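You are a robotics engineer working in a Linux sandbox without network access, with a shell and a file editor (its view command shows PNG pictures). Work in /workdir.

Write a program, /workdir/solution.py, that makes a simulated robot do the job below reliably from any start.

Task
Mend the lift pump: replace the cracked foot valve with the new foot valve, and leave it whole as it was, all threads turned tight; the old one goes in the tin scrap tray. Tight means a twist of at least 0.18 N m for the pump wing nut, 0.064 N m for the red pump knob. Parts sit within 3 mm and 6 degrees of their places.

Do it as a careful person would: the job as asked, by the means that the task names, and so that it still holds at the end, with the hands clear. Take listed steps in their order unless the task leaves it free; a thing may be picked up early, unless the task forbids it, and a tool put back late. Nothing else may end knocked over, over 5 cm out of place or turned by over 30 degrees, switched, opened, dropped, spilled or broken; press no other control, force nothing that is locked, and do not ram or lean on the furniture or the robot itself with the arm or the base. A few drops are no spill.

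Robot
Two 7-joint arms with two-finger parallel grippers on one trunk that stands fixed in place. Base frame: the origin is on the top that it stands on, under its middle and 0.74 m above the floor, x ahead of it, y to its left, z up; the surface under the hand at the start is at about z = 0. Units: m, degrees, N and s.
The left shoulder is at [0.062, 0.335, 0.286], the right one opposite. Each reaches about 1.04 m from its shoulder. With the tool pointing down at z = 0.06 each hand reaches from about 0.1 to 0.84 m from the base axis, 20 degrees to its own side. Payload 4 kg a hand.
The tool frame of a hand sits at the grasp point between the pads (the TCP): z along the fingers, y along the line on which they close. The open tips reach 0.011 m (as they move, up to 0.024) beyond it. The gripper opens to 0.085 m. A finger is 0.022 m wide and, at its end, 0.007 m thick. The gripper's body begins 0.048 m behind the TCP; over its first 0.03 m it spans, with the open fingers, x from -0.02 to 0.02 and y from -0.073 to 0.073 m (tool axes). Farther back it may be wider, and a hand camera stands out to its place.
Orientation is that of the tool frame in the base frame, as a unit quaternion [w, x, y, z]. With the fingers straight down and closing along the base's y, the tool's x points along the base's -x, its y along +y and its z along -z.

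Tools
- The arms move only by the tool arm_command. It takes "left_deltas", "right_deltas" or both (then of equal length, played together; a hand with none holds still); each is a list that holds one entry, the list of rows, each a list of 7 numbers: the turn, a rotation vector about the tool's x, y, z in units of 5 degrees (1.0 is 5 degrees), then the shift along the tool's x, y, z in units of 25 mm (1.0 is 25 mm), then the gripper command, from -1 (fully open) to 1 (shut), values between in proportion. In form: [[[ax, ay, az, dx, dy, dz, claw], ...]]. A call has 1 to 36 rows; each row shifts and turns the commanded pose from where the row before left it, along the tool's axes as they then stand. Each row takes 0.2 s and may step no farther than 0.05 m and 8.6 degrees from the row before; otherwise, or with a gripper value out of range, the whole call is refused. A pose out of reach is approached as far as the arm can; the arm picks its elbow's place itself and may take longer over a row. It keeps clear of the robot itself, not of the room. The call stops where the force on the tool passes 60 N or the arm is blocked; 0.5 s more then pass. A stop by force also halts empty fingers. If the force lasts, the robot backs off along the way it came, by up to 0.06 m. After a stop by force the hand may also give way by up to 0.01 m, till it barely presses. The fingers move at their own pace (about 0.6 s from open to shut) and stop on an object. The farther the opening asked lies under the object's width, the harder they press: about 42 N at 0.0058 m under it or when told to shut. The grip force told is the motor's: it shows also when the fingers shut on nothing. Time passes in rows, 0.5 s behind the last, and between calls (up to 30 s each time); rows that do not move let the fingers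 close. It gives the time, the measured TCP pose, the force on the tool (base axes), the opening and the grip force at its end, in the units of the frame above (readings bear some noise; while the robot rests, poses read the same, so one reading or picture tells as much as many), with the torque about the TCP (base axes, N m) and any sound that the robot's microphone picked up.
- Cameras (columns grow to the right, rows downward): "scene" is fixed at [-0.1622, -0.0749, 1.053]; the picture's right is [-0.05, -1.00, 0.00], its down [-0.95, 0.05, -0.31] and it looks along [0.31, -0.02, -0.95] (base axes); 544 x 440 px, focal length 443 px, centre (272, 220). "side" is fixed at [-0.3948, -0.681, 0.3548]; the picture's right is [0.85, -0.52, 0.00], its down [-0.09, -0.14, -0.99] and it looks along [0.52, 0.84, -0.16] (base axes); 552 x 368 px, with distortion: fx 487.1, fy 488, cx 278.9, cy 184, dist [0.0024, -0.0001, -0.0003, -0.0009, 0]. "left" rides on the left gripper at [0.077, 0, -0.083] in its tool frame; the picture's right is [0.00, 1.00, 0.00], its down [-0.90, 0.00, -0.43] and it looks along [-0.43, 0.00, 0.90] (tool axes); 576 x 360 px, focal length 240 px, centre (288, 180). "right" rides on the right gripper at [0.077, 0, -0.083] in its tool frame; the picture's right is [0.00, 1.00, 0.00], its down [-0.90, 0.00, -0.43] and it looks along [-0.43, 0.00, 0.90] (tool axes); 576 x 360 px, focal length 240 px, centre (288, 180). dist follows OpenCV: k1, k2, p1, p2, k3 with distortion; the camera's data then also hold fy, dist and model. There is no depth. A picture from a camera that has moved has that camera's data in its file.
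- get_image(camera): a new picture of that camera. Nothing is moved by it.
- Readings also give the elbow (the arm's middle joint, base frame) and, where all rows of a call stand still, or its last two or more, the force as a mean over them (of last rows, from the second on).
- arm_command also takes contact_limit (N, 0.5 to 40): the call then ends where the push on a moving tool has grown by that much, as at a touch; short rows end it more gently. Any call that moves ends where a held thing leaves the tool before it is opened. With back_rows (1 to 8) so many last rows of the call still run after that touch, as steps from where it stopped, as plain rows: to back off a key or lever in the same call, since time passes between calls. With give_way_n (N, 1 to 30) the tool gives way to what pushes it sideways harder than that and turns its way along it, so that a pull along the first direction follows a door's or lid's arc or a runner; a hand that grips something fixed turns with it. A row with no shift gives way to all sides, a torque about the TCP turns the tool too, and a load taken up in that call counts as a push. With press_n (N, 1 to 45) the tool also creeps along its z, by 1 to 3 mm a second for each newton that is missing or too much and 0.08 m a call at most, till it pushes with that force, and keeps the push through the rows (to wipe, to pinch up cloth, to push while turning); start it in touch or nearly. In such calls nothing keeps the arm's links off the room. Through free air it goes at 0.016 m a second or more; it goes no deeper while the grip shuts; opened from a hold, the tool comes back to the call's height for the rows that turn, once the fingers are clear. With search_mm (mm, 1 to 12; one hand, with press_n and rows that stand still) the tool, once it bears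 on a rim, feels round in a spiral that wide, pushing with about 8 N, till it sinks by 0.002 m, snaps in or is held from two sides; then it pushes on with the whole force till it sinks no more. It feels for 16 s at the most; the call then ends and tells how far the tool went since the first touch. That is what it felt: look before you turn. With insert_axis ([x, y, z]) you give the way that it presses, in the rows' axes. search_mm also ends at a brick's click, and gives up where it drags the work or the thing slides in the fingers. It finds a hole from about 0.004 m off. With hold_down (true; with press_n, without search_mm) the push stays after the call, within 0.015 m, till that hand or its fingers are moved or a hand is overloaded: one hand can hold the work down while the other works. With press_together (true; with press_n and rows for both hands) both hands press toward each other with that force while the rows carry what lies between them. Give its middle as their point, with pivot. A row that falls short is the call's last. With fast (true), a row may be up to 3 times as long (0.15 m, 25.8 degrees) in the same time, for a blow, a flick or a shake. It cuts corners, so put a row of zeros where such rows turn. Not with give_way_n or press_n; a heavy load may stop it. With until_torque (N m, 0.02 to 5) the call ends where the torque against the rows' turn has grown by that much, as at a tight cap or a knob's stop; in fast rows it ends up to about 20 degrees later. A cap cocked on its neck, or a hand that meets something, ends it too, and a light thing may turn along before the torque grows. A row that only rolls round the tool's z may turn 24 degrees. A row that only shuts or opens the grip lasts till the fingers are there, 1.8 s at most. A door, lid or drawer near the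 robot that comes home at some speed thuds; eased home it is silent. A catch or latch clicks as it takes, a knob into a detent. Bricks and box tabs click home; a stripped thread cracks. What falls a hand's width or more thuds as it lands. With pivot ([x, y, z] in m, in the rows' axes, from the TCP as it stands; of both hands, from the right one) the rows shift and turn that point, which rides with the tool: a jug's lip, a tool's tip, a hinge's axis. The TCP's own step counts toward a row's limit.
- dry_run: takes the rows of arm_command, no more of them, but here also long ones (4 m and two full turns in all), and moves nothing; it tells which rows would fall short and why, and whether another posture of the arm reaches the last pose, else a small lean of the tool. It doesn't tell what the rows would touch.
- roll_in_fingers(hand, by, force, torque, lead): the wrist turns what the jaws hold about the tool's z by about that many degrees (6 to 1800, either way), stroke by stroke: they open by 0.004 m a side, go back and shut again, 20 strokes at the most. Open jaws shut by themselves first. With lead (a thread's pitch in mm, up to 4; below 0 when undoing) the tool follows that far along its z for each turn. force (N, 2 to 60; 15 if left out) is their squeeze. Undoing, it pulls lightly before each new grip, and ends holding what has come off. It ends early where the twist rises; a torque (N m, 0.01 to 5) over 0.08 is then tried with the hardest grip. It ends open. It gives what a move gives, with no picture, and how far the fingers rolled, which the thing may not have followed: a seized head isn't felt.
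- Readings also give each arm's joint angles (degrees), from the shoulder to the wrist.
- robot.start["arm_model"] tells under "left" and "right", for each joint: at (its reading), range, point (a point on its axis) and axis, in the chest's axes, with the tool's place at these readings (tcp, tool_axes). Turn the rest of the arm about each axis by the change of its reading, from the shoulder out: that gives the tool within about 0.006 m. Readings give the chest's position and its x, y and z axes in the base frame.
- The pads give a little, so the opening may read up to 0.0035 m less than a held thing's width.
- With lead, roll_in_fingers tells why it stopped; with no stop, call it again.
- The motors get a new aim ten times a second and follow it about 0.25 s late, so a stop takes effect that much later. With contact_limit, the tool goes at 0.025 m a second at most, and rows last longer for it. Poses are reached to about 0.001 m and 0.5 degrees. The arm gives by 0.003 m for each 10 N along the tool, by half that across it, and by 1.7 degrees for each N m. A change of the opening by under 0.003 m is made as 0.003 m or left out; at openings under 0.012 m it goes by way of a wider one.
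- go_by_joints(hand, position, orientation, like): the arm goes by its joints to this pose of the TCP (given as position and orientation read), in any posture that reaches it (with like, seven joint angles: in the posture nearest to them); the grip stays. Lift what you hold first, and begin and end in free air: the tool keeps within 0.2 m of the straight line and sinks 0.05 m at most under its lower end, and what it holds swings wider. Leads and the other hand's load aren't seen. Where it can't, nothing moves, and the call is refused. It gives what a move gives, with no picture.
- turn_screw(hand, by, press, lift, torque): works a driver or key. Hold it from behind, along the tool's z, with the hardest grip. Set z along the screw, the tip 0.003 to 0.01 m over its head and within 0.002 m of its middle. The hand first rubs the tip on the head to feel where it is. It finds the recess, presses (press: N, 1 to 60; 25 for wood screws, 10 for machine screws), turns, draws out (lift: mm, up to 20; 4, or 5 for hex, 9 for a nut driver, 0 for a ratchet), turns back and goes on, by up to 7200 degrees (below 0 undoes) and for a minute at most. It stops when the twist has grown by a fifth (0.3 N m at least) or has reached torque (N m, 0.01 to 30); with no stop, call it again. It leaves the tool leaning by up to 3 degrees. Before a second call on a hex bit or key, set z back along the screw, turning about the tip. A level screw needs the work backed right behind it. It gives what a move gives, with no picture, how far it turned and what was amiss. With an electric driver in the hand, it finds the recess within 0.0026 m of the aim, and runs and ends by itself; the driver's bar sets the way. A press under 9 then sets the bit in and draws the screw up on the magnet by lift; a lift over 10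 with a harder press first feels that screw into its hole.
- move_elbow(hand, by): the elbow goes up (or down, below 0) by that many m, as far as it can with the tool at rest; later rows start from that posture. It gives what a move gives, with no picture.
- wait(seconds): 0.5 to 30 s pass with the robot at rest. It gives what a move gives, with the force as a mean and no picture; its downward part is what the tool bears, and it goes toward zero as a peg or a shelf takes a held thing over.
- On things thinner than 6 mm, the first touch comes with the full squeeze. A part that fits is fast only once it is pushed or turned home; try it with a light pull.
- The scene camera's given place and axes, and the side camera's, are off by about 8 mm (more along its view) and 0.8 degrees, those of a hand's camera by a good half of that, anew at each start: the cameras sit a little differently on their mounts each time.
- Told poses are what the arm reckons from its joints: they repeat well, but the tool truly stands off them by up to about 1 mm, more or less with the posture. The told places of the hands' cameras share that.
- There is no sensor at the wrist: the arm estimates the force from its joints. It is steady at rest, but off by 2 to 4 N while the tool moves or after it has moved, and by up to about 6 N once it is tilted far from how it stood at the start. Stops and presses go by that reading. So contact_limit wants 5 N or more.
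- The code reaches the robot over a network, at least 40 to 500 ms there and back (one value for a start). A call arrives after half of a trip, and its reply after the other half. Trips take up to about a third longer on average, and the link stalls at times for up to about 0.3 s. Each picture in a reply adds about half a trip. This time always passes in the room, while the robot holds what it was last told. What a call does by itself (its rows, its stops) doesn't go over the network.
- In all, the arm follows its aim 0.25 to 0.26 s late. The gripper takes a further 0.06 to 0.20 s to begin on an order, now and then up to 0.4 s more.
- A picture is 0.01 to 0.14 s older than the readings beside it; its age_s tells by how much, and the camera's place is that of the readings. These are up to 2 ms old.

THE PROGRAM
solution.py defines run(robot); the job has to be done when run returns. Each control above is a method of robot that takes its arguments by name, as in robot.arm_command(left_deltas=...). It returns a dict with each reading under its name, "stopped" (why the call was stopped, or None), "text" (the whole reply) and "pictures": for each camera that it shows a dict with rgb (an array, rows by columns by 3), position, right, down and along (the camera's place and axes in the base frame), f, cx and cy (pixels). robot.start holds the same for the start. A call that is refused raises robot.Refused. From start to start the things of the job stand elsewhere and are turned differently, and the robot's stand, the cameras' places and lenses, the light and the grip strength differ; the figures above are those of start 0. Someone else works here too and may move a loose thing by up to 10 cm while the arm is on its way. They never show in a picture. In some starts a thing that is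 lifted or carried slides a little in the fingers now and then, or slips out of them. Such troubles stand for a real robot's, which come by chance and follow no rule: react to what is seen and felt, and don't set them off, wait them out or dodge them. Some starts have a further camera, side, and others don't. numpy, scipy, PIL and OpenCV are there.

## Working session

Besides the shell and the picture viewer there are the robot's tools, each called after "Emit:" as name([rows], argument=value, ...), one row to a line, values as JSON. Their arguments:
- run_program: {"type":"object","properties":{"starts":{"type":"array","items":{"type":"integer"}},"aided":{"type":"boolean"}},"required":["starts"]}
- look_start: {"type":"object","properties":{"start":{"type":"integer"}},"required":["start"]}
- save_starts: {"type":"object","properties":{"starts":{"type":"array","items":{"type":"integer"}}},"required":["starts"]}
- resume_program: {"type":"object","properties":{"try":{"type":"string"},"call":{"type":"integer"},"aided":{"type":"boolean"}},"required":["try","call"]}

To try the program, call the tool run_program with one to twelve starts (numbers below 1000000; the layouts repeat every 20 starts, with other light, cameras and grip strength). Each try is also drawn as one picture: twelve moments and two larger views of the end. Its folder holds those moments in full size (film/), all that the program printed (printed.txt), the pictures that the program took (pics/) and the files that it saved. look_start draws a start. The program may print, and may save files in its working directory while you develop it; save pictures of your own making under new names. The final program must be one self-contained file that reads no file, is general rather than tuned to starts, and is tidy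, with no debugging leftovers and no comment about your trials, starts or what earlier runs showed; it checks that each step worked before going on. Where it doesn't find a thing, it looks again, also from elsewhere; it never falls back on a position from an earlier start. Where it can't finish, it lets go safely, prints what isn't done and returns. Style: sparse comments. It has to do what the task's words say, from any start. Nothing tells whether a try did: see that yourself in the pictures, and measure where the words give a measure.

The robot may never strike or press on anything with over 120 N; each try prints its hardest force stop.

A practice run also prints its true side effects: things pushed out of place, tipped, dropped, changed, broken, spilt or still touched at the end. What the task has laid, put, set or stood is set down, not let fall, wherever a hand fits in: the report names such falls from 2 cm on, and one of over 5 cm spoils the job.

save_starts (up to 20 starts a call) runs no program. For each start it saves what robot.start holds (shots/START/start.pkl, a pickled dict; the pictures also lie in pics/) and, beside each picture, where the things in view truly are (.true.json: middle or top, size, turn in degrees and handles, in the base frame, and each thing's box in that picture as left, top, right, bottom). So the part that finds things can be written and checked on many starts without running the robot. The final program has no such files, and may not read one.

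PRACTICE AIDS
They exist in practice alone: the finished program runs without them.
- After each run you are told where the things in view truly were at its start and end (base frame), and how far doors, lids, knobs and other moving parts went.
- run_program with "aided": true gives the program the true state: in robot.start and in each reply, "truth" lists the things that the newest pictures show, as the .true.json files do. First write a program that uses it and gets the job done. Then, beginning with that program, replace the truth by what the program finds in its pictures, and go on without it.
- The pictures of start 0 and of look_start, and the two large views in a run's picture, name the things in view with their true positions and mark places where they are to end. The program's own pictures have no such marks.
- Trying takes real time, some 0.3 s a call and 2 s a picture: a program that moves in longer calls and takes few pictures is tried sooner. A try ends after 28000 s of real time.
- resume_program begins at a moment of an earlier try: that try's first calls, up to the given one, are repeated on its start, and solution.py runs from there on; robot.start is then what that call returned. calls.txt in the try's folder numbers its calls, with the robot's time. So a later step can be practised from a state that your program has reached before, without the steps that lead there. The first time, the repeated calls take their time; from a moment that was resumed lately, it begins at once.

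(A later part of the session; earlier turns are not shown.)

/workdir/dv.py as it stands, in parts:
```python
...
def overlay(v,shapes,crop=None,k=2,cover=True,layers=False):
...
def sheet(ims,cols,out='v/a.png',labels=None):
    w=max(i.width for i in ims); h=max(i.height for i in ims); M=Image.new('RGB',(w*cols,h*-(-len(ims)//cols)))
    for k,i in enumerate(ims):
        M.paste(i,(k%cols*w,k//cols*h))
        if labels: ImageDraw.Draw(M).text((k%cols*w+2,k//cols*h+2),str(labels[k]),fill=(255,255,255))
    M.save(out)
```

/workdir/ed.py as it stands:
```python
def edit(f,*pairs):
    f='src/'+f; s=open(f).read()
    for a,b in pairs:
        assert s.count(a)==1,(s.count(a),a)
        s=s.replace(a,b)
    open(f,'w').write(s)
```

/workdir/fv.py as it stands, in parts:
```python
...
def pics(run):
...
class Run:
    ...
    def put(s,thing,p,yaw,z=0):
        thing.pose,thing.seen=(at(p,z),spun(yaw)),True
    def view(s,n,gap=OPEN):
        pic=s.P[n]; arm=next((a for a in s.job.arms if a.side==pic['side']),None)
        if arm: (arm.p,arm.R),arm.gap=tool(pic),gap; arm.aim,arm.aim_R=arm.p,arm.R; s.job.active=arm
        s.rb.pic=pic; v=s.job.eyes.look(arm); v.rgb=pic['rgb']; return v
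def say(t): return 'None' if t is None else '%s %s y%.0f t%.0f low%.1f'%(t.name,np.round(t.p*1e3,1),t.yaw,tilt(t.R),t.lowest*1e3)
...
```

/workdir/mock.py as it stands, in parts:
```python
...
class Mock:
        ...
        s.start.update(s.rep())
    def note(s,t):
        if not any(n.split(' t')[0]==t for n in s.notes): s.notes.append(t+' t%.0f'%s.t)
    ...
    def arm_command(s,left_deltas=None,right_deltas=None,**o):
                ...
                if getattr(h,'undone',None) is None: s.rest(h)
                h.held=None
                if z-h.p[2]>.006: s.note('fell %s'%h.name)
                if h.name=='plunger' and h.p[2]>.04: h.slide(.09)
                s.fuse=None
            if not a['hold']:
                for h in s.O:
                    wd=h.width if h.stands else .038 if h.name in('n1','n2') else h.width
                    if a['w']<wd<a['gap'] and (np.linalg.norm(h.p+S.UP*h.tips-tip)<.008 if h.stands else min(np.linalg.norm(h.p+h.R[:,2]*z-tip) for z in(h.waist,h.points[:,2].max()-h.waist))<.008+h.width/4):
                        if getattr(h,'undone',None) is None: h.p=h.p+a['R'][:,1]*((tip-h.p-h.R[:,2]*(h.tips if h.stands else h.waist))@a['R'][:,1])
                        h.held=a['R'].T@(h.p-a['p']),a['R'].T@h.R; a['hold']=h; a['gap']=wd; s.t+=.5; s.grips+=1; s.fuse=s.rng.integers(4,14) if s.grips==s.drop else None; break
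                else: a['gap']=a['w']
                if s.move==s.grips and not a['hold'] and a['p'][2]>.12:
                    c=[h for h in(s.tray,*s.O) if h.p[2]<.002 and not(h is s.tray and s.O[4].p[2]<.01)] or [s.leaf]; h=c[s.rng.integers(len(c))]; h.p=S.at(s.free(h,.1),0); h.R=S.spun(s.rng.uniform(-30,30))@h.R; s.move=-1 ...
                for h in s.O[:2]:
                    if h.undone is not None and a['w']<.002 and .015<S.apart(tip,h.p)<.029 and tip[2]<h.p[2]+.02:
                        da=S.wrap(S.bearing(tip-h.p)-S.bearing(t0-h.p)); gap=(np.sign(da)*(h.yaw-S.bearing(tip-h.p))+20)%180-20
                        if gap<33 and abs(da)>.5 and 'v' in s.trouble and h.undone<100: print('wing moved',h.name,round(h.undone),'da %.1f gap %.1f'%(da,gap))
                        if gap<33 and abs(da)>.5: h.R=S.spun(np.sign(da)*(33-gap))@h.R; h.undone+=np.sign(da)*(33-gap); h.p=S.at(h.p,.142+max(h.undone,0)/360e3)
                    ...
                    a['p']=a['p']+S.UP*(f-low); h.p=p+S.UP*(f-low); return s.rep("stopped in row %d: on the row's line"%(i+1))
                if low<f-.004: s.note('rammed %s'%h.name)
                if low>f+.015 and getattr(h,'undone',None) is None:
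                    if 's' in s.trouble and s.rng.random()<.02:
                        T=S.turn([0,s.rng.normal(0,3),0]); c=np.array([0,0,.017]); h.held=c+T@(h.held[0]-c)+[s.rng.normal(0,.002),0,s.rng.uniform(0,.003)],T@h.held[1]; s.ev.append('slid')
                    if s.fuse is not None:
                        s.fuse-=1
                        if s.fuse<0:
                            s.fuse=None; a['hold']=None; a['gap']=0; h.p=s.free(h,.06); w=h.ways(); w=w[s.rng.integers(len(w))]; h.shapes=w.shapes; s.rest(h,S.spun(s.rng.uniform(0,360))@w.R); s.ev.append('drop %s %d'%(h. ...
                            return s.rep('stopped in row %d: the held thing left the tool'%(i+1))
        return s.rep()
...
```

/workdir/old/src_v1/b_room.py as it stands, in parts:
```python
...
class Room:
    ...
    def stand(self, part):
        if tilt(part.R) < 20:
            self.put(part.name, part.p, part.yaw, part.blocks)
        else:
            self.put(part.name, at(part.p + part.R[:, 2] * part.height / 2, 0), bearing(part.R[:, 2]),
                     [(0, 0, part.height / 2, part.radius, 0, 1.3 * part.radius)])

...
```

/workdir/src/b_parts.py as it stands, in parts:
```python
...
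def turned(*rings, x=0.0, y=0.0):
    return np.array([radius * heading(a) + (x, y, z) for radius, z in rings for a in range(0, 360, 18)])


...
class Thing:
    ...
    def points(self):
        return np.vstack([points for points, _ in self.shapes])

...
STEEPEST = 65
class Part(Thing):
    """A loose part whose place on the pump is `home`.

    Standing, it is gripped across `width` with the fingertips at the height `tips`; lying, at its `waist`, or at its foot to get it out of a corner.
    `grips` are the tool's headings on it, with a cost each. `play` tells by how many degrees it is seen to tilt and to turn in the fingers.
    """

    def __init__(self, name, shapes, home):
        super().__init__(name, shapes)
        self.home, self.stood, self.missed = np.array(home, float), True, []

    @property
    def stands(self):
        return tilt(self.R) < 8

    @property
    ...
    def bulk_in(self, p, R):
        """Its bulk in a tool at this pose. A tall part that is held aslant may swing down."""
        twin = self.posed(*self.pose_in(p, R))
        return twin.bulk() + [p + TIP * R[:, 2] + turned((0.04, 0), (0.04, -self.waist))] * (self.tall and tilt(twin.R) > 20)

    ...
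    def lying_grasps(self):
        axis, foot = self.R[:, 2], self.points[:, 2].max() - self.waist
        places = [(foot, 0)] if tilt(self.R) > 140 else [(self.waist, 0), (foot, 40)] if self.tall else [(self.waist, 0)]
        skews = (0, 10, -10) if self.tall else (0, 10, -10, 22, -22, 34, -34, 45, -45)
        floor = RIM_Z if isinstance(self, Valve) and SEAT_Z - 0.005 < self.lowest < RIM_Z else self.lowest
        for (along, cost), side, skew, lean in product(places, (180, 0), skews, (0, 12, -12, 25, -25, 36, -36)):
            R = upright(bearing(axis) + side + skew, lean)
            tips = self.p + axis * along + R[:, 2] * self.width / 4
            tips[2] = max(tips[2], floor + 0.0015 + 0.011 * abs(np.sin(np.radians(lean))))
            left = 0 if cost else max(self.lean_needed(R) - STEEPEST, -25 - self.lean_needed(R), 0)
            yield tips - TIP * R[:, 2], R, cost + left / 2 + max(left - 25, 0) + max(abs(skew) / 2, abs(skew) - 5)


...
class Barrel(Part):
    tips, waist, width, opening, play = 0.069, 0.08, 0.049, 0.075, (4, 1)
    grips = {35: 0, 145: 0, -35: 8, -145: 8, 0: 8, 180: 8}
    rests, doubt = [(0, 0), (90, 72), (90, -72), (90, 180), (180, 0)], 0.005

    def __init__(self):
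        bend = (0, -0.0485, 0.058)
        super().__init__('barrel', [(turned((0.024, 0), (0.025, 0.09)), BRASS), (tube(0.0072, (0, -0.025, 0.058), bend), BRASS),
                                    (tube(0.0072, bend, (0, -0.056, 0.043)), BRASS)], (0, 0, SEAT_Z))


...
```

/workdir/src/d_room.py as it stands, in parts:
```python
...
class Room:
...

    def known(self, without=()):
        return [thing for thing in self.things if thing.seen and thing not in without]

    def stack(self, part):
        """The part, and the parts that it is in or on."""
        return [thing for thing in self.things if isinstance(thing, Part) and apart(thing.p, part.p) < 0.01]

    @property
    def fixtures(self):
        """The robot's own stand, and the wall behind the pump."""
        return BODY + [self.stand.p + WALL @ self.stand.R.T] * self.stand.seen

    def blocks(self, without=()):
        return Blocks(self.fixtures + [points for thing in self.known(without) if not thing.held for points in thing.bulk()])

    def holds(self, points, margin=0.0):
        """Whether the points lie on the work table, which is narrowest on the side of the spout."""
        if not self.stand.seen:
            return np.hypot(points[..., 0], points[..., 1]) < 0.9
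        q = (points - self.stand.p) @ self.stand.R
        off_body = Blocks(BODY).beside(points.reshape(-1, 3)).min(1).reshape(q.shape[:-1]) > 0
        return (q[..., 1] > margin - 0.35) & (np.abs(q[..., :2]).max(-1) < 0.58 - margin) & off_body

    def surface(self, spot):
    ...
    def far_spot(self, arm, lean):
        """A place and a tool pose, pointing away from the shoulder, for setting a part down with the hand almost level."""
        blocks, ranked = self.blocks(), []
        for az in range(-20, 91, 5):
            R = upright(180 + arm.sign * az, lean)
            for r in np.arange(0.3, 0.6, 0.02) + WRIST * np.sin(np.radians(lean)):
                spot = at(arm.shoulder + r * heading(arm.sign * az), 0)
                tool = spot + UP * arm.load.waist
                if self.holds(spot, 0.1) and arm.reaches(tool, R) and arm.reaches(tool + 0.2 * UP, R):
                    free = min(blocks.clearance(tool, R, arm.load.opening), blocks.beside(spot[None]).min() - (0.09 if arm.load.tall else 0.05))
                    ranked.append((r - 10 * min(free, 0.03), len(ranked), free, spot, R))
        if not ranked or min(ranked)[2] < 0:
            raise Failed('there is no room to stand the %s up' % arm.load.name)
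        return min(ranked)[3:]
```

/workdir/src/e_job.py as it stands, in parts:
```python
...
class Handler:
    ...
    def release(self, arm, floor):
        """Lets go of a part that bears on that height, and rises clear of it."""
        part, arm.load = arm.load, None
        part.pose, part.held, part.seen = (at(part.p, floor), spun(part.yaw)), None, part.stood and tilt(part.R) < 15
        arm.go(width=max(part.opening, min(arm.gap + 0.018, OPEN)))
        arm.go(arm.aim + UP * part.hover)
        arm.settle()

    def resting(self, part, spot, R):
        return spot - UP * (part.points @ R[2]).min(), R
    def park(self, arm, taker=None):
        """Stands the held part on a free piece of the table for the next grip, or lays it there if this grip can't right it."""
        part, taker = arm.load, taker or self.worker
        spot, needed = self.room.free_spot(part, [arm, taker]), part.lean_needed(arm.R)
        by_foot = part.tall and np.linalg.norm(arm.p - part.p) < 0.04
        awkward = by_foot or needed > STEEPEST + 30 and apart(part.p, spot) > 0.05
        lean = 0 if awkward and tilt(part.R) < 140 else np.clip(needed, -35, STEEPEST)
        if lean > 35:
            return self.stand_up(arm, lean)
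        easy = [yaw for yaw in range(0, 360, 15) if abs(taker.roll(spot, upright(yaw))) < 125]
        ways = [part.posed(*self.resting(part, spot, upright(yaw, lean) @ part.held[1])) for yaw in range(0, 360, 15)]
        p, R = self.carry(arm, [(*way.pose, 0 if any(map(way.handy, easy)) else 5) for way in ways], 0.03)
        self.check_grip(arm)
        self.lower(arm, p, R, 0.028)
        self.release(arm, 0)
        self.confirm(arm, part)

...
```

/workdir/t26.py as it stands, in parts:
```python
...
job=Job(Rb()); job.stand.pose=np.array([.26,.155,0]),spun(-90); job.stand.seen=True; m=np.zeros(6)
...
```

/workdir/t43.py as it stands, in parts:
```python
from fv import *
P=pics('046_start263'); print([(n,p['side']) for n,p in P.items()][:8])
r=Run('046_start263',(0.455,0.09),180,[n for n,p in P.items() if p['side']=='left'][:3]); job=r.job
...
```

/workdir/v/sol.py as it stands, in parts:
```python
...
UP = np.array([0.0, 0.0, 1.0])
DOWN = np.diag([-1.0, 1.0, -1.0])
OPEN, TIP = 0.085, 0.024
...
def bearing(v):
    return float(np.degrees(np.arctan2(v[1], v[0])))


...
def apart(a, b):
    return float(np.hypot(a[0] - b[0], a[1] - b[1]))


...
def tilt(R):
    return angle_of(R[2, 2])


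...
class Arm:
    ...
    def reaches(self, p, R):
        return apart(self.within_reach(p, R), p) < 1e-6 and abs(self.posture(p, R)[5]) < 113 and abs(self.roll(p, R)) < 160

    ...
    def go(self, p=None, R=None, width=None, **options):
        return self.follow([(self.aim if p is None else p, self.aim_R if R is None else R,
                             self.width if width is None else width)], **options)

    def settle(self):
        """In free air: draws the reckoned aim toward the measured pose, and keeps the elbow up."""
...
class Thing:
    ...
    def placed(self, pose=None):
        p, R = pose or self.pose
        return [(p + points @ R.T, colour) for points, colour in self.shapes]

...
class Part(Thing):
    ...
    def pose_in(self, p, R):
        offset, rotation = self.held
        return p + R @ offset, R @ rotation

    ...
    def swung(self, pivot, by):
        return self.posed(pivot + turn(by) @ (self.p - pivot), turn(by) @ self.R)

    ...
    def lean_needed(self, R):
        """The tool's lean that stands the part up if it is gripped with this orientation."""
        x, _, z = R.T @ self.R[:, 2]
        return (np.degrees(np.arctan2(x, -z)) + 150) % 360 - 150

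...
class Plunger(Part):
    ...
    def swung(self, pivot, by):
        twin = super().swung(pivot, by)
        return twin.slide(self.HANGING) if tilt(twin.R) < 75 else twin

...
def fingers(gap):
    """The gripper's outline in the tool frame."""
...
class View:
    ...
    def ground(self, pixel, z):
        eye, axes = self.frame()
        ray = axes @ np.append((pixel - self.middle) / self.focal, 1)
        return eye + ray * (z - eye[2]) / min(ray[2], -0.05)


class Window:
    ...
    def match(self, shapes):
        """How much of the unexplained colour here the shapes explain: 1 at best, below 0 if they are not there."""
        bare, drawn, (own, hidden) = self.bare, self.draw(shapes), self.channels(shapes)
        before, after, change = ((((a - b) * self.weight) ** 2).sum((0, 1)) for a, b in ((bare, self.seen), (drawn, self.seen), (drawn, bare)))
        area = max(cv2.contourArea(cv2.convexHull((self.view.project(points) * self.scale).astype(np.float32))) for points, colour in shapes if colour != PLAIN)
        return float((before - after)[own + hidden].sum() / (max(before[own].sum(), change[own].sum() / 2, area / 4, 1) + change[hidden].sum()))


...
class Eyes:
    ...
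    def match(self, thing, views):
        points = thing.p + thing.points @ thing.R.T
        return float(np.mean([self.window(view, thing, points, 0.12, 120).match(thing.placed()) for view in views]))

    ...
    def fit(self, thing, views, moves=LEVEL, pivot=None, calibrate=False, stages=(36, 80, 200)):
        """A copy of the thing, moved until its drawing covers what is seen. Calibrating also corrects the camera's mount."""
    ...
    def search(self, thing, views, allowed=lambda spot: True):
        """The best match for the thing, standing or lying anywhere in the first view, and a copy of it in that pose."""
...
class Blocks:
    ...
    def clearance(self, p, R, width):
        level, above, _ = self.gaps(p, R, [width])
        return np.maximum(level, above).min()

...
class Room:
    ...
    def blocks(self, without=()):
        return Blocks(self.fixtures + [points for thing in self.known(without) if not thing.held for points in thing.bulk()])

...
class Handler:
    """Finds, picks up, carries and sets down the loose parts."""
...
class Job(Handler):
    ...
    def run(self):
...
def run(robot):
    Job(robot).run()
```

```bash
cd /workdir && export OMP_NUM_THREADS=1 OPENBLAS_NUM_THREADS=1 && cat hook_topple.py hook_tray.py lg.sh; for r in 030_start1 035_start11 035_start13 035_start3 034_start11; do echo "== $r"; grep -E "barrel|stand_up|RAISED" runs/$r/log.txt | grep -v "match\|hunt" | cut -c1-170 | head -24; done
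```

```text
PLAN = [([0.3, 0.136, 0.004], None), ([0.182, 0.245, 0.004], 'barrel'), ([0.115, 0.208, 0.004], 'plunger'), ([0.675, 0.173, 0.004], 'barrel'), ([0.222, 0.343, 0.004], None), ([0.16, 0.197, 0.004], 'plunger x'), ([0.315, 0.228, 0.004], None), ([0.634, 0.019, 0.004], 'plunger'), ([0.271, 0.398, 0.004], 'plunger'), ([0.209, 0.237, 0.004], None), ([0.563, 0.173, 0.004], None), ([0.259, 0.219, 0.004], 'barrel'), ([0.164, 0.176, 0.004], 'plunger x'), ([0.255, 0.273, 0.004], 'barrel'), ([0.17, 0.187, 0.004], None), ([0.295, 0.34, 0.004], None), ([0.325, 0.286, 0.004], None), ([0.227, 0.334, 0.004], None), ([0.252, 0.253, 0.004], None), ([0.353, 0.287, 0.004], None)]
_check = Job.check_grip
def _cg(self, arm):
    part = arm.load
    name = min(PLAN, key=lambda x: apart(x[0], self.tray.p))[1] or 'none'
    if part.name == name.split()[0] and not getattr(self, 'done', False):
        self.done = True
        R0 = arm.aim_R
        arm.go(R=arm.aim_R @ turn([42, 0, 0] if name.endswith(' x') else [0, 48, 0]))
        arm.load, part.held, part.seen = None, None, False
        arm.go(width=OPEN)
        arm.go(arm.aim + UP * 0.1)
        arm.go(R=R0)
        log('TOPPLED', name)
        raise Retry('test drop')
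    return _check(self, arm)
Job.check_grip = _cg

_scrap = Job.scrap
def scrap(self):
    raise Failed('test over')
Job.scrap = scrap
_scrap = Job.scrap
def scrap(self):
    _scrap(self)
    raise SystemError('practice cut')
Job.scrap = scrap
#!/bin/bash
# lg.sh RUN [from [to]]
awk -v a=${2:-0} -v b=${3:-99999} '($1+0>=a && $1+0<=b) || $1!~/^[0-9]+$/' runs/$1/log.txt | sed 's/ wing nut//; s/cpu0\.[0-9]//; s/  */ /g; s/stopped in //; s/the force on the tool changed by as much as was asked.*/touch/; s/; the commanded pose.*//; s/ hand)/)/; s/ -> / /' | cut -c1-${W:-170}
== 030_start1
80 160s == step 4 take_off barrel
83 166s examine -> 1.0 barrel [210.5  55.6  30. ] y-90 t0 ERR [1.  0.6 0. ] dy-0.0 (true y-90 t0) | r g75.2 F[-1  1  2] cpu0.1
86 172s grip ->  barrel [210.5  55.6  30. ] y-90 t0 ERR [1.  0.6 0. ] dy-0.0 (true y-90 t0) | r g50.2 F[0 1 2] cpu0.0
94 185s TOPPLED barrel
109 204s study -> 1.0 barrel [ 402.4 -182.6   23.8] y5 t91 ERR [11.3  4.9 21.7] dy-22.7 (true y-152 t90) | r g85.1 F[0 2 2] cpu2.2
== 035_start11
85 160s == step 4 take_off barrel
88 166s examine -> 1.0 barrel [210.3   5.9  30. ] y-89 t0 ERR [0.8 0.7 0. ] dy0.6 (true y-90 t0) | r g75.2 F[ 1 -1 -2] cpu0.1
91 172s grip ->  barrel [210.3   5.9  30. ] y-89 t0 ERR [0.8 0.7 0. ] dy0.6 (true y-90 t0) | r g50.0 F[2 1 0] cpu0.0
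92 172s pull -> 1.0 barrel [210.5   5.8  37.5] y-89 t0 ERR [0.8 0.6 7.4] dy0.6 (true y-90 t0) | r g50.0 F[ 1  0 -7] cpu0.0
99 188s TOPPLED barrel
114 206s study -> 1.0 barrel [ 615.6 -317.8   24.1] y-156 t90 ERR [ 2.  -1.1 -0.7] dy72.0 (true y132 t90) | r g85.2 F[ 1 -2 -1] cpu1.9
== 035_start13
84 172s == step 4 take_off barrel
87 178s examine -> 1.0 barrel [208.9  54.9  30. ] y-89 t0 ERR [-0.6 -0.4  0. ] dy0.9 (true y-90 t0) | r g75.2 F[ 1 -1 -1] cpu0.2
90 184s grip ->  barrel [208.9  54.9  30. ] y-89 t0 ERR [-0.6 -0.4  0. ] dy0.9 (true y-90 t0) | r g49.9 F[-1 -1  0] cpu0.0
91 185s pull -> 1.0 barrel [209.8  54.3  36.7] y-89 t0 ERR [ 0.2 -0.7  6.7] dy0.7 (true y-90 t0) | r g49.9 F[ 0 -1 -6] cpu0.0
98 201s TOPPLED barrel
114 224s study -> 1.0 barrel [ 436.8 -340.9   25. ] y-173 t90 ERR [-1.5  0.2 -0. ] dy73.4 (true y114 t90) | r g85.1 F[ 0 -1  0] cpu2.0
117 231s examine -> 1.0 barrel [ 437.2 -340.6   25. ] y-173 t90 ERR [-0.9  0.2 -0. ] dy73.0 (true y114 t90) | r g75.2 F[-1 -2 -1] cpu0.1
120 238s grip ->  barrel [ 437.2 -340.6   25. ] y-173 t90 ERR [-0.9  0.2 -0. ] dy73.0 (true y114 t90) | r g49.7 F[ 0 -1  1] cpu0.0
121 239s pull -> 1.0 barrel [ 436.9 -341.1   31.8] y-173 t90 ERR [-1.2 -0.3  6.5] dy73.1 (true y114 t90) | r g49.7 F[ 0  0 -4] cpu0.0
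123 241s check_grip ->  barrel [ 438.3 -340.9  178.8] y-173 t96 ERR [ 0.4 -0.5 -1.1] dy85.3 (true y102 t94) | r g49.7 F[ 0 -1 -6] cpu0.1
126 244s check_grip ->  barrel [ 374.3 -366.2   82.6] y178 t110 ERR [-0.6  0.3 -0.9] dy-67.8 (true y66 t106) | r g49.7 F[ 0  1 -4] cpu0.1
128 248s lower -> -0.0046 barrel [ 374.5 -366.2   47.2] y177 t108 ERR [  0.4   0.2 -35.4] dy-69.0 (true y66 t106) | r g49.7 F[-1 -1 -3] cpu0.0
130 250s release ->  barrel [ 374.5 -366.2    0. ] y177 t0 ERR [-33.5  -8.7 -18. ] dy-69.0 (true y66 t106) | r g75.2 F[-2 -1  0] cpu0.0
142 267s study -> 1.0 barrel [ 374.2 -375.8   24.5] y-176 t91 ERR [ 0.4 -0.2 -0.6] dy72.0 (true y112 t90) | r g85.1 F[-1 -1 -1] cpu2.1
== 035_start3
85 176s == step 4 take_off barrel
88 180s examine -> 1.0 barrel [456.   92.3  30. ] y-179 t0 ERR [0.6 1.8 0. ] dy1.1 (true y-180 t0) | l g75.2 F[ 0  1 -2] cpu0.1
91 187s grip ->  barrel [456.   92.3  30. ] y-179 t0 ERR [0.6 1.8 0. ] dy1.1 (true y-180 t0) | l g50.0 F[ 0  0 -1] cpu0.0
92 188s pull -> 1.0 barrel [455.5  92.7  38.3] y-179 t0 ERR [0.2 2.4 8.2] dy1.0 (true y-180 t0) | l g50.0 F[ 0  0 -6] cpu0.0
99 199s TOPPLED barrel
114 220s study -> 1.0 barrel [421.4 -75.4  22.3] y175 t90 ERR [ 2.1  0.8 -2.5] dy71.6 (true y103 t90) | l g85.2 F[-1  1 -1] cpu2.7
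117 229s examine -> 1.0 barrel [420.2 -74.1  22.3] y174 t90 ERR [ 1.4  1.4 -2.5] dy70.6 (true y103 t90) | l g75.2 F[-2 -1  0] cpu0.1
120 236s grip ->  barrel [420.2 -74.1  22.3] y174 t90 ERR [ 1.4  1.4 -2.5] dy70.6 (true y103 t90) | l g49.6 F[-1 -1 -1] cpu0.0
121 237s pull -> 1.0 barrel [419.8 -73.4  29.5] y173 t89 ERR [1.2 1.9 5.1] dy70.4 (true y103 t90) | l g49.6 F[ 0  0 -5] cpu0.0
123 239s check_grip ->  barrel [421.4 -73.8 118.5] y174 t81 ERR [ 1.9  0.7 -8.2] dy72.5 (true y102 t90) | l g49.6 F[-1 -2 -5] cpu0.1
128 251s check_grip ->  barrel [ 205.  -199.6   39.2] y88 t1 ERR [ 1.6 -3.1 -0.9] dy3.1 (true y85 t6) | l g49.6 F[ 3 -2 -6] cpu0.1
130 255s lower -> 0.0009 barrel [ 206.2 -202.6    0.9] y88 t0 ERR [  2.7  -5.6 -39. ] dy2.7 (true y85 t6) | l g49.6 F[ 3 -1 -5] cpu0.0
132 257s release ->  barrel [ 206.2 -202.6    0. ] y88 t0 ERR [  2.7  -5.4 -40. ] dy2.7 (true y85 t6) | l g75.2 F[ 2 -2 -3] cpu0.0
146 284s study -> 1.0 barrel [ 204.1 -194.6   -0. ] y87 t0 ERR [ 1.5  0.3 -0. ] dy0.6 (true y86 t0) | l g85.2 F[ 1  0 -2] cpu2.0
146 284s stand_up ->  barrel [ 204.1 -194.6   -0. ] y87 t0 ERR [ 1.5  0.3 -0. ] dy0.6 (true y86 t0) | l g85.2 F[ 1  0 -2] cpu2.8
== 034_start11
85 159s == step 4 take_off barrel
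88 165s examine -> 1.0 barrel [210.4   5.4  30. ] y-89 t0 ERR [ 0.9  0.2 -0. ] dy0.6 (true y-90 t0) | r g75.2 F[ 2 -1 -1] cpu0.1
91 171s grip ->  barrel [210.4   5.4  30. ] y-89 t0 ERR [ 0.9  0.2 -0. ] dy0.6 (true y-90 t0) | r g50.0 F[2 0 1] cpu0.0
92 172s pull -> 1.0 barrel [211.    6.   37.7] y-90 t0 ERR [1.5 0.9 7.7] dy0.3 (true y-90 t0) | r g50.0 F[ 2  0 -5] cpu0.0
99 184s TOPPLED barrel
114 202s study -> 1.0 barrel [ 553.8 -347.5   -0. ] y160 t0 ERR [ 1.3 -1.1 -0. ] dy0.5 (true y160 t0) | r g85.2 F[ 2  0 -1] cpu2.0
117 209s examine -> 1.0 barrel [ 553.3 -347.3   -0. ] y160 t0 ERR [ 0.9 -1.  -0. ] dy0.2 (true y160 t0) | r g75.2 F[ 1 -1 -1] cpu0.1
120 214s grip ->  barrel [ 553.3 -347.3   -0. ] y160 t0 ERR [ 0.9 -1.  -0. ] dy0.2 (true y160 t0) | r g50.0 F[ 1 -1 -1] cpu0.0
121 215s pull -> 1.0 barrel [ 553.1 -347.6    6.3] y160 t0 ERR [ 0.7 -1.1  6.3] dy0.3 (true y160 t0) | r g50.0 F[ 1 -1 -8] cpu0.0
125 217s check_grip ->  barrel [ 525.3 -370.3   29.5] y161 t2 ERR [ 0.9 -1.3 -1. ] dy1.3 (true y160 t0) | r g50.0 F[ 2  0 -6] cpu0.2
127 221s lower -> -0.0001 barrel [ 5.265e+02 -3.689e+02 -1.000e-01] y160 t0 ERR [  1.1  -0.6 -30.1] dy0.3 (true y160 t0) | r g50.0 F[ 1  0 -5] cpu0.0
129 223s release ->  barrel [ 526.5 -368.9    0. ] y160 t0 ERR [  1.1  -0.6 -30. ] dy0.3 (true y160 t0) | r g75.6 F[ 3 -1 -2] cpu0.0
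130 223s examine -> 1.0 barrel [ 526.1 -369.3    0. ] y159 t0 ERR [ 1.2 -1.2 -0. ] dy-0.5 (true y159 t0) | r g75.6 F[ 3 -1 -2] cpu0.1
177 286s == step 7 seat barrel
180 291s examine -> 1.0 barrel [ 526.3 -369.3    0. ] y159 t0 ERR [ 1.4 -1.1 -0. ] dy-0.2 (true y159 t0) | r g74.8 F[0 0 0] cpu0.1
183 297s grip ->  barrel [ 526.3 -369.3    0. ] y159 t0 ERR [ 1.4 -1.1 -0. ] dy-0.2 (true y159 t0) | r g50.0 F[0 1 0] cpu0.0
184 298s pull -> 1.0 barrel [ 526.2 -368.7    7.5] y159 t0 ERR [ 1.3 -0.4  7.4] dy-0.1 (true y159 t0) | r g50.0 F[ 0 -1 -5] cpu0.0
188 304s check_grip ->  barrel [211.1   5.9  73.8] y-88 t0 ERR [ 0.5  0.6 -0.2] dy1.7 (true y-90 t0) | r g50.0 F[ 2 -2 -4] cpu0.2
190 308s lower -> -0.0007 barrel [210.9   5.3  29.3] y-90 t0 ERR [  0.5   0.1 -44.6] dy0.2 (true y-90 t0) | r g50.0 F[ 1  0 -4] cpu0.0
190 308s insert -> 1.0 barrel [210.9   5.3  29.3] y-90 t0 ERR [  0.5   0.1 -44.6] dy0.2 (true y-90 t0) | r g50.0 F[ 1  0 -4] cpu0.0
192 310s release ->  barrel [210.9   5.3  30. ] y-90 t0 ERR [  0.4   0.2 -44. ] dy0.2 (true y-90 t0) | r g75.6 F[ 2  0 -1] cpu0.0
193 310s examine -> 1.0 barrel [210.9   4.7  30. ] y-91 t0 ERR [0.4 0.8 0. ] dy0.5 (true y-91 t0) | r g75.6 F[ 2  0 -1] cpu0.1
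```

```bash
cd /workdir && export OMP_NUM_THREADS=1 OPENBLAS_NUM_THREADS=1 && cat > t44.py <<'E'
from fv import *
P=pics('046_start263')
r=Run('046_start263',(0.455,0.09),180,[n for n,p in P.items() if p['side']=='left'][:3]); job=r.job
r.put(job.tray,(0.675,0.172),-170); r.put(job.leaflet,(0.524,-0.305),-174); r.put(job.plunger,(0.529,0.254),-150)
v=r.view(248); 
for px in ((225,20),(235,180),(245,350)): print('edge',v.ground(np.array(px,float),0))
b=job.barrel; vs=[r.view(n) for n in(158,161,164)]; sc,g=job.eyes.search(b,vs); g=job.eyes.fit(g,vs); print(sc,say(g)); b.pose=g.pose
arm=job.arms[1]; r.view(167); R=arm.R; p=b.p+b.R[:,2]*.08+R[:,2]*(.049/4-TIP); b.held=(R.T@(b.p-p),R.T@b.R); b.stood=False
v=r.view(173,.049); b.pose=b.pose_in(arm.p,arm.R); pads=arm.p+arm.R[:,2]*(TIP-.007)
print([(by,round(job.eyes.match(b.swung(pads,arm.R[:,1]*by),[v]),2)) for by in range(-48,49,8)])
sheet([overlay(v,b.placed(),None,1.3),overlay(v,b.placed(),None,1.3,layers=True)],2)
E
python3 t44.py
```

```text
pump [0.45627886 0.09017507 0.        ] 179.81460221961802 0.8891193469365438
edge [0.84444987 0.40954689 0.        ]
edge [0.67154343 0.4142878  0.        ]
edge [0.30163867 0.42565269 0.        ]
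0.9513192923863729 barrel [ 284.  -139.1   25. ] y110 t90 low0.0
[(-48, -0.68), (-40, -0.61), (-32, -0.53), (-24, -0.45), (-16, -0.36), (-8, -0.16), (0, 0.06), (8, 0.25), (16, 0.24), (24, 0.13), (32, 0.01), (40, -0.0), (48, -0.07)]
```

View /workdir/v/a.png

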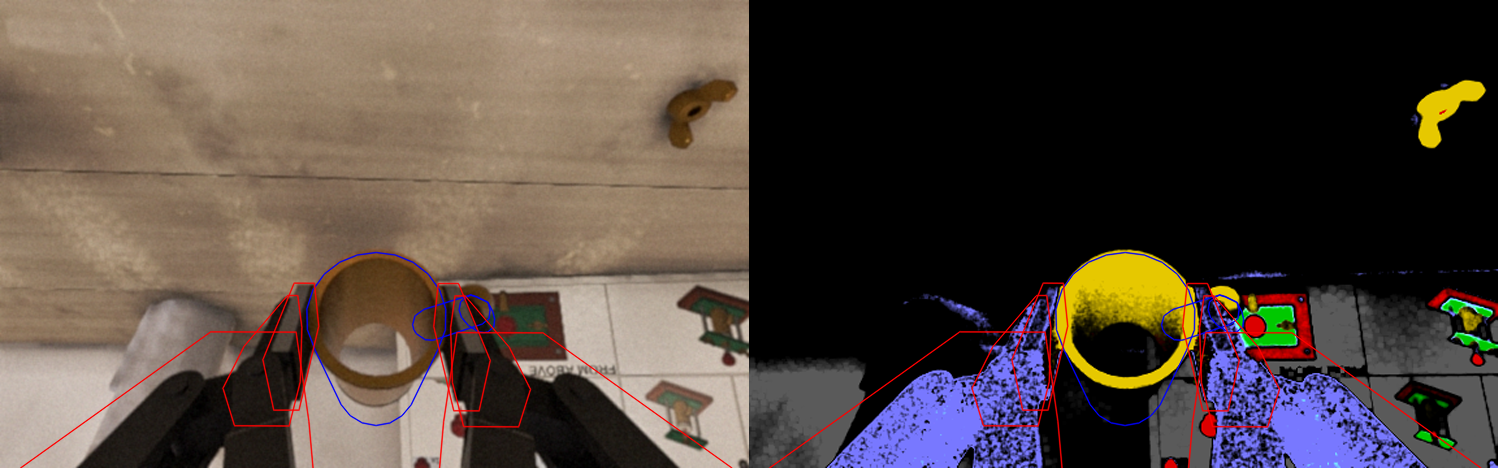

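```bash
cd /workdir && export OMP_NUM_THREADS=1 OPENBLAS_NUM_THREADS=1 && python3 - <<'E'
from ed import edit
edit('b_parts.py',
('''    Standing, it is gripped across `width` with the fingertips at the height `tips`; lying, at its `waist`, or at its foot to get it out of a corner.
    `grips` are the tool's headings on it, with a cost each. `play` tells by how many degrees it is seen to tilt and to turn in the fingers.
    """

''','''    Standing, it is gripped across `width` with the fingertips at the height `tips`; lying, at its `waist`, or at an end to get it out of a corner.
    `grips` are the tool's headings on it, with a cost each. `play` tells by how many degrees it is seen to tilt and to turn in the fingers,
    `sway` from what tilt it rights itself.
    """
    sway = 30

'''),
('''    @property
    def hover(self):
        """How far above its grip the fingers are clear of it."""
        return max(self.points[:, 2].max() - self.tips + 0.025, 0.05)
''','''    @property
    def height(self):
        return self.points[:, 2].max()

    @property
    def hover(self):
        """How far above its grip the fingers are clear of it."""
        return max(self.height - self.tips + 0.025, 0.05)
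'''),
('turned((0.04, 0), (0.04, -self.waist))]','turned((0.04, 0), (0.04, 0.011 - self.height))]'),
('''        axis, foot = self.R[:, 2], self.points[:, 2].max() - self.waist
        places = [(foot, 0)] if tilt(self.R) > 140 else [(self.waist, 0), (foot, 40)] if self.tall else [(self.waist, 0)]
''','''        axis, end = self.R[:, 2], min(self.height - self.waist, 0.011)
        places = [(end, 0)] if tilt(self.R) > 140 else [(self.waist, 0)] + [(end, 40), (self.height - end, 40)] * self.tall
'''),
('''    tips, waist, width, opening, play = 0.069, 0.08, 0.049, 0.075, (4, 1)
''','''    tips, waist, width, opening, play, sway = 0.069, 0.036, 0.049, 0.075, (4, 1), 12
'''))
edit('e_job.py',
('''        arm.go(arm.aim + UP * part.hover)
        arm.settle()

    def resting''','''        arm.go(arm.aim + part.hover * (UP if tilt(arm.R @ DOWN) < 40 else -arm.R[:, 2]))
        arm.settle()

    def resting'''),
('''        by_foot = part.tall and np.linalg.norm(arm.p - part.p) < 0.04
        awkward = by_foot or needed > STEEPEST + 30 and''','''        by_foot = part.tall and (arm.p - part.p) @ part.R[:, 2] < 0.024
        awkward = by_foot or needed > STEEPEST + part.sway and'''))
edit('d_room.py',
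('''ranked.append((r - 10 * min(free, 0.03), len(ranked)''','''ranked.append((r - 10 * min(free, 0.03) - 0.15 * self.holds(spot, 0.2), len(ranked)'''))
s=open('mock.py').read()
s=s.replace("for z in(h.waist,h.points[:,2].max()-h.waist))<","for z in(h.waist,min(h.height-h.waist,.011),h.height-.011))<")
open('mock.py','w').write(s)
E
grep -n "\.tall" src/b_parts.py | head -20; sed -n 1,60p t33.py
```

```text
164:        return twin.bulk() + [p + TIP * R[:, 2] + turned((0.04, 0), (0.04, 0.011 - self.height))] * (self.tall and tilt(twin.R) > 20)
191:        places = [(end, 0)] if tilt(self.R) > 140 else [(self.waist, 0)] + [(end, 40), (self.height - end, 40)] * self.tall
192:        skews = (0, 10, -10) if self.tall else (0, 10, -10, 22, -22, 34, -34, 45, -45)
from dv import *
S=load('042_start239')
job,v=job_at(S[134]); part=job.old; part.seen=True; part.missed=[]
def show(job,part):
    around=[t for t in job.room.things if t is part or apart(t.p,part.p)<0.01 and isinstance(t,Part)]
    try: a,p,R=job.best(job.arms,part.grasps(),part.opening,around,None)
    except Failed as e: return None,str(e)
    yaw,lean=yaw_lean(R@DOWN)
    return (p,R),'%s skew %4.0f lean %3.0f need %4.0f tipz %.1f free %.1f'%(a.side[0],wrap(yaw-bearing(part.R[:,2]),180),tilt(R@DOWN),part.lean_needed(R),(p+TIP*R[:,2])[2]*1e3,job.room.blocks(around).clearance(p,R,part.opening)*1e3)
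for k in range(7):
    g,t=show(job,part); print(t); part.missed.append(g)
part.missed=[]
for tl in (25,112):
  for d in (0,0.02,0.033):
    for a in range(0,360,30):
        R=spun(job.stand.yaw+a)@turn([0,tl,0]); c=job.stand.p+job.stand.R[:,0]*d
        p=c-R@np.array([0,0,.011]); p[2]=SEAT_Z-(part.points@R[2]).min(); part.pose=p,R
        print(tl,d,a,show(job,part)[1])
```

```bash
cd /workdir && export OMP_NUM_THREADS=1 OPENBLAS_NUM_THREADS=1 && python3 - <<'E'
s=open('mock.py').read()
s=s.replace("s.fuse=s.rng.integers(4,14) if s.grips==s.drop else None; break","s.fuse=s.rng.integers(4,14) if s.grips==s.drop or s.chosen(h) else None; break")
s=s.replace("    def note(s,t):","""    def chosen(s,h):
        if {'barrel':'B','plunger':'P'}.get(h.name,'-') not in s.trouble or getattr(s,'did',0): return False
        s.did=1; return True
    def note(s,t):""")
s=s.replace("w=w[s.rng.integers(len(w))]; h.shapes","w=w[s.rng.integers(1,3) if 'B' in s.trouble else s.rng.integers(len(w))]; h.shapes")
open('mock.py','w').write(s)
E
time python3 mock.py "range(40)" B 2>&1 | cut -c1-260
```

```text
1 OK t568 p55 c293 g12 20s ['hit r pump t204'] ['drop barrel 89'] the barrel slipped out | 
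0 OK t570 p62 c308 g13 25s ['hit l old t182'] ['drop barrel 89'] the barrel slipped out | 
2 ['n1', 'n2', 'plunger', 'barrel', 'new', 'n1 loose', 'n2 loose', 'old'] t185 p19 c99 g4 13s  ['drop barrel 89'] the barrel slipped out | Stopped, as no hand gets there. 
3 OK t445 p43 c240 g11 12s   
4 OK t584 p61 c304 g13 23s ['hit l new t223', 'hit r barrel t286'] ['drop barrel 89'] the barrel slipped out | 
5 OK t588 p58 c306 g13 20s ['hit r pump t206'] ['drop barrel 89'] the barrel slipped out | 
7 OK t482 p49 c258 g11 17s  ['drop barrel 89'] the barrel slipped out | 
6 OK t670 p69 c343 g14 24s  ['drop barrel 89'] the barrel slipped out | 
8 OK t508 p52 c271 g12 19s  ['drop barrel 89'] the barrel slipped out | 
9 OK t558 p59 c299 g13 20s ['hit r pump t206'] ['drop barrel 89'] the barrel slipped out | 
10 ['n1', 'n2', 'plunger', 'barrel', 'new', 'n1 loose', 'n2 loose', 'old'] t181 p19 c99 g4 17s  ['drop barrel 89'] the barrel slipped out | Stopped, as no hand gets there. 
11 OK t603 p64 c317 g14 22s  ['drop barrel 89'] the barrel slipped out | 
12 OK t560 p58 c298 g13 19s ['hit r pump t207'] ['drop barrel 89'] the barrel slipped out | 
13 OK t634 p65 c329 g14 25s ['hit r pump t189', 'reach right t197'] ['drop barrel 89'] the barrel slipped out | 
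14 OK t601 p63 c315 g13 23s  ['drop barrel 89'] the barrel slipped out | 
15 OK t512 p52 c271 g12 19s  ['drop barrel 89'] the barrel slipped out | 
16 OK t615 p58 c314 g13 20s  ['drop barrel 89'] the barrel slipped out | 
17 OK t608 p62 c314 g13 23s  ['drop barrel 89'] the barrel slipped out | 
18 OK t564 p54 c291 g12 19s  ['drop barrel 89'] the barrel slipped out | 
19 OK t524 p56 c279 g12 22s  ['drop barrel 89'] the barrel slipped out | 
20 OK t590 p62 c314 g13 23s ['hit r scrap tray t218', 'hit r scrap tray t219', 'hit r scrap tray t303'] ['drop barrel 89'] the barrel slipped out | 
21 OK t567 p55 c293 g12 21s ['hit r pump t203'] ['drop barrel 89'] the barrel slipped out | 
22 OK t578 p62 c306 g13 25s ['hit r pump t191'] ['drop barrel 89'] the barrel slipped out | 
23 OK t552 p58 c298 g13 20s  ['drop barrel 89'] the barrel slipped out | 
24 OK t524 p55 c277 g12 23s  ['drop barrel 89'] the barrel slipped out | 
25 OK t609 p58 c314 g13 20s ['hit r pump t243'] ['drop barrel 89'] the barrel slipped out | 
26 OK t579 p58 c306 g13 21s  ['drop barrel 89'] the barrel slipped out | 
27 OK t486 p49 c258 g11 18s  ['drop barrel 89'] the barrel slipped out | 
28 OK t514 p52 c271 g12 18s  ['drop barrel 89'] the barrel slipped out | 
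29 OK t583 p58 c306 g13 20s ['hit r pump t245'] ['drop barrel 89'] the barrel slipped out | 
30 OK t516 p52 c272 g11 19s  ['drop barrel 89'] the barrel slipped out | 
31 ['n1', 'n2', 'plunger', 'barrel', 'new', 'n1 loose', 'n2 loose', 'old'] t186 p19 c99 g4 12s  ['drop barrel 89'] the barrel slipped out | Stopped, as no hand gets there. 
32 OK t597 p65 c319 g14 23s ['hit r pump t297'] ['drop barrel 89'] the barrel slipped out | 
33 OK t627 p65 c327 g14 25s  ['drop barrel 89'] the barrel slipped out | 
34 OK t444 p43 c239 g11 12s   
35 OK t553 p59 c292 g13 24s ['hit r pump t194'] ['drop barrel 89'] the barrel slipped out | 
36 OK t511 p51 c269 g12 18s  ['drop barrel 89'] the barrel slipped out | 
37 OK t533 p52 c272 g11 19s ['hit l pump t233'] ['drop barrel 89'] the barrel slipped out | 
38 OK t591 p62 c314 g13 23s  ['drop barrel 89'] the barrel slipped out | 
39 OK t494 p49 c258 g11 19s  ['drop barrel 89'] the barrel slipped out | 
real	6m46.480s
user	12m39.146s
sys	0m13.658s
```

```bash
cd /workdir && export OMP_NUM_THREADS=1 OPENBLAS_NUM_THREADS=1 && cat > t45.py <<'E'
import sys, mock, numpy as np, traceback
S=mock.S
ob=S.Handler.best
def best(self,arms,poses,width,without=(),liked=None):
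    poses=list(poses); caller=traceback.extract_stack()[-2].name; b=self.barrel
    try: r=ob(self,arms,poses,width,without,liked)
    except S.Failed:
        print('  FAIL in',caller,'barrel',np.round(b.p,3),'axis %.0f'%S.bearing(b.R[:,2]),'tilt %.0f'%S.tilt(b.R),'pump',np.round(self.stand.p,2),'%.0f'%self.stand.yaw)
        B=self.room.blocks(without)
        for a in arms: print('    ',a.side,'r %.2f'%S.apart(b.p,a.shoulder),'reach',sum(a.reaches(p,R) and a.reaches(p+S.UP*.05,R) for p,R,_ in poses),'of',len(poses),'best free %.3f'%max([B.clearance(p,R,width) for p,R,_ in poses if a.reaches(p,R)]+[-9]))
        raise
    a,p,R=r
    if not b.stands or not b.stood: print('  t%.0f'%self.robot.t,caller,a.side,np.round(p,3),'lean %.0f'%S.tilt(R@S.DOWN),'need %.0f'%b.lean_needed(R),'along %.3f'%((p+R[:,2]*.012-b.p)@b.R[:,2]),'free %.3f'%self.room.blocks(without).clearance(p,R,width))
    return r
S.Handler.best=best
note=mock.Mock.note
def nt(s,t):
    k=len(s.notes); note(s,t)
    if len(s.notes)>k: print('  NOTE',s.notes[-1],[f.name for f in traceback.extract_stack() if 'sol.py' in f.filename][2:],'hold',[a['hold'].name for a in s.A.values() if a['hold']])
mock.Mock.note=nt
def scrap(self): raise SystemError('cut')
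S.Job.scrap=scrap
def one(n):
    import io,contextlib; out=io.StringIO(); m=mock.Mock(n,sys.argv[2])
    with contextlib.redirect_stdout(out):
        try: S.run(m)
        except SystemError: pass
    print(n,m.ev,'t%.0f'%m.t,'\n'+out.getvalue().split('Not done')[0],flush=True)
from multiprocessing import Pool
with Pool(2) as P: P.map(one,eval(sys.argv[1]),1)
E
python3 t45.py "[2,10,31,0,1,4,5,13,20,22,25,35]" B
```

```text
2 ['drop barrel 89'] t185 
Trying again: the barrel slipped out
  FAIL in take barrel [ 0.274 -0.062  0.025] axis 81 tilt 90 pump [0.21 0.01 0.  ] -90
     right r 0.35 reach 93 of 126 best free -0.009
     left r 0.45 reach 126 of 126 best free -0.009
Stopped, as no hand gets there. 
10 ['drop barrel 89'] t181 
Trying again: the barrel slipped out
  FAIL in take barrel [0.294 0.008 0.025] axis 13 tilt 90 pump [ 0.35  0.09 -0.  ] 180
     right r 0.41 reach 126 of 126 best free -0.007
     left r 0.40 reach 126 of 126 best free -0.007
Stopped, as no hand gets there. 
31 ['drop barrel 89'] t186 
Trying again: the barrel slipped out
  FAIL in take barrel [ 0.36  -0.058  0.025] axis -12 tilt 90 pump [0.21 0.   0.  ] -90
     right r 0.41 reach 126 of 126 best free -0.007
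     left r 0.49 reach 122 of 126 best free -0.007
Stopped, as no hand gets there. 
0 ['drop barrel 89'] t206 
Trying again: the barrel slipped out
  t174 take left [0.272 0.004 0.067] lean 0 need 90 along 0.079 free 0.013
  NOTE hit l old t182 ['attempt', 'take_off', 'take', 'pull', 'go', 'follow'] hold ['barrel']
  t184 carry left [0.339 0.361 0.037] lean 0 need 88 along 0.352 free 0.128

1 ['drop barrel 89'] t248 
Trying again: the barrel slipped out
  t177 take right [ 0.382 -0.307  0.036] lean 12 need 78 along 0.036 free 0.064
  NOTE hit r pump t204 ['attempt', 'take_off', 'park', 'stand_up', 'release', 'go', 'follow'] hold []

4 ['drop barrel 89'] t242 
Trying again: the barrel slipped out
  t205 take left [0.448 0.304 0.036] lean 12 need 78 along 0.036 free 0.006
  t218 carry left [ 0.233 -0.106  0.043] lean 0 need 90 along 0.231 free 0.035
  NOTE hit l new t223 ['attempt', 'take_off', 'park', 'carry', 'travel', 'follow'] hold ['barrel']

5 ['drop barrel 89'] t250 
Trying again: the barrel slipped out
  t177 take right [ 0.319 -0.406  0.036] lean 25 need 65 along 0.036 free 0.068
  NOTE hit r pump t206 ['attempt', 'take_off', 'park', 'stand_up', 'release', 'go', 'follow'] hold []

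13 ['drop barrel 89'] t214 
Trying again: the barrel slipped out
  t177 take right [ 0.305 -0.085  0.037] lean 12 need -102 along 0.079 free 0.003
  NOTE hit r pump t189 ['attempt', 'take_off', 'take', 'pull', 'go', 'follow'] hold ['barrel']
  t192 carry right [ 0.317 -0.421  0.044] lean 35 need -146 along 0.456 free 0.037
  NOTE reach right t197 ['attempt', 'take_off', 'park', 'lower', 'go', 'follow'] hold ['barrel']

20 ['drop barrel 89'] t232 
Trying again: the barrel slipped out
  t202 take right [0.273 0.337 0.036] lean 12 need 78 along 0.036 free 0.013
  t212 carry right [0.357 0.045 0.043] lean 0 need 90 along -0.049 free 0.034
  NOTE hit r scrap tray t218 ['attempt', 'take_off', 'park', 'lower', 'go', 'follow'] hold ['barrel']
  NOTE hit r scrap tray t219 ['attempt', 'take_off', 'park', 'release', 'go', 'follow'] hold ['barrel']

22 ['drop barrel 89'] t214 
Trying again: the barrel slipped out
  t175 take right [ 0.259 -0.104  0.036] lean 12 need 78 along 0.036 free -0.002
  NOTE hit r pump t191 ['attempt', 'take_off', 'take', 'pull', 'go', 'follow'] hold ['barrel']
  t193 carry right [ 0.321 -0.156  0.043] lean 0 need 90 along -0.015 free 0.027

25 ['drop barrel 89'] t273 
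Trying again: the barrel slipped out
  t205 take right [ 0.291 -0.302  0.036] lean 25 need 65 along 0.036 free 0.066
  NOTE hit r pump t243 ['attempt', 'take_off', 'park', 'stand_up', 'release', 'go', 'follow'] hold []

35 ['drop barrel 89'] t222 
Trying again: the barrel slipped out
  t178 take right [0.323 0.016 0.037] lean 12 need 78 along 0.036 free -0.002
  NOTE hit r pump t194 ['attempt', 'take_off', 'take', 'pull', 'go', 'follow'] hold ['barrel']
  t196 carry right [ 0.52  -0.195  0.042] lean 0 need -90 along -0.049 free 0.045
```

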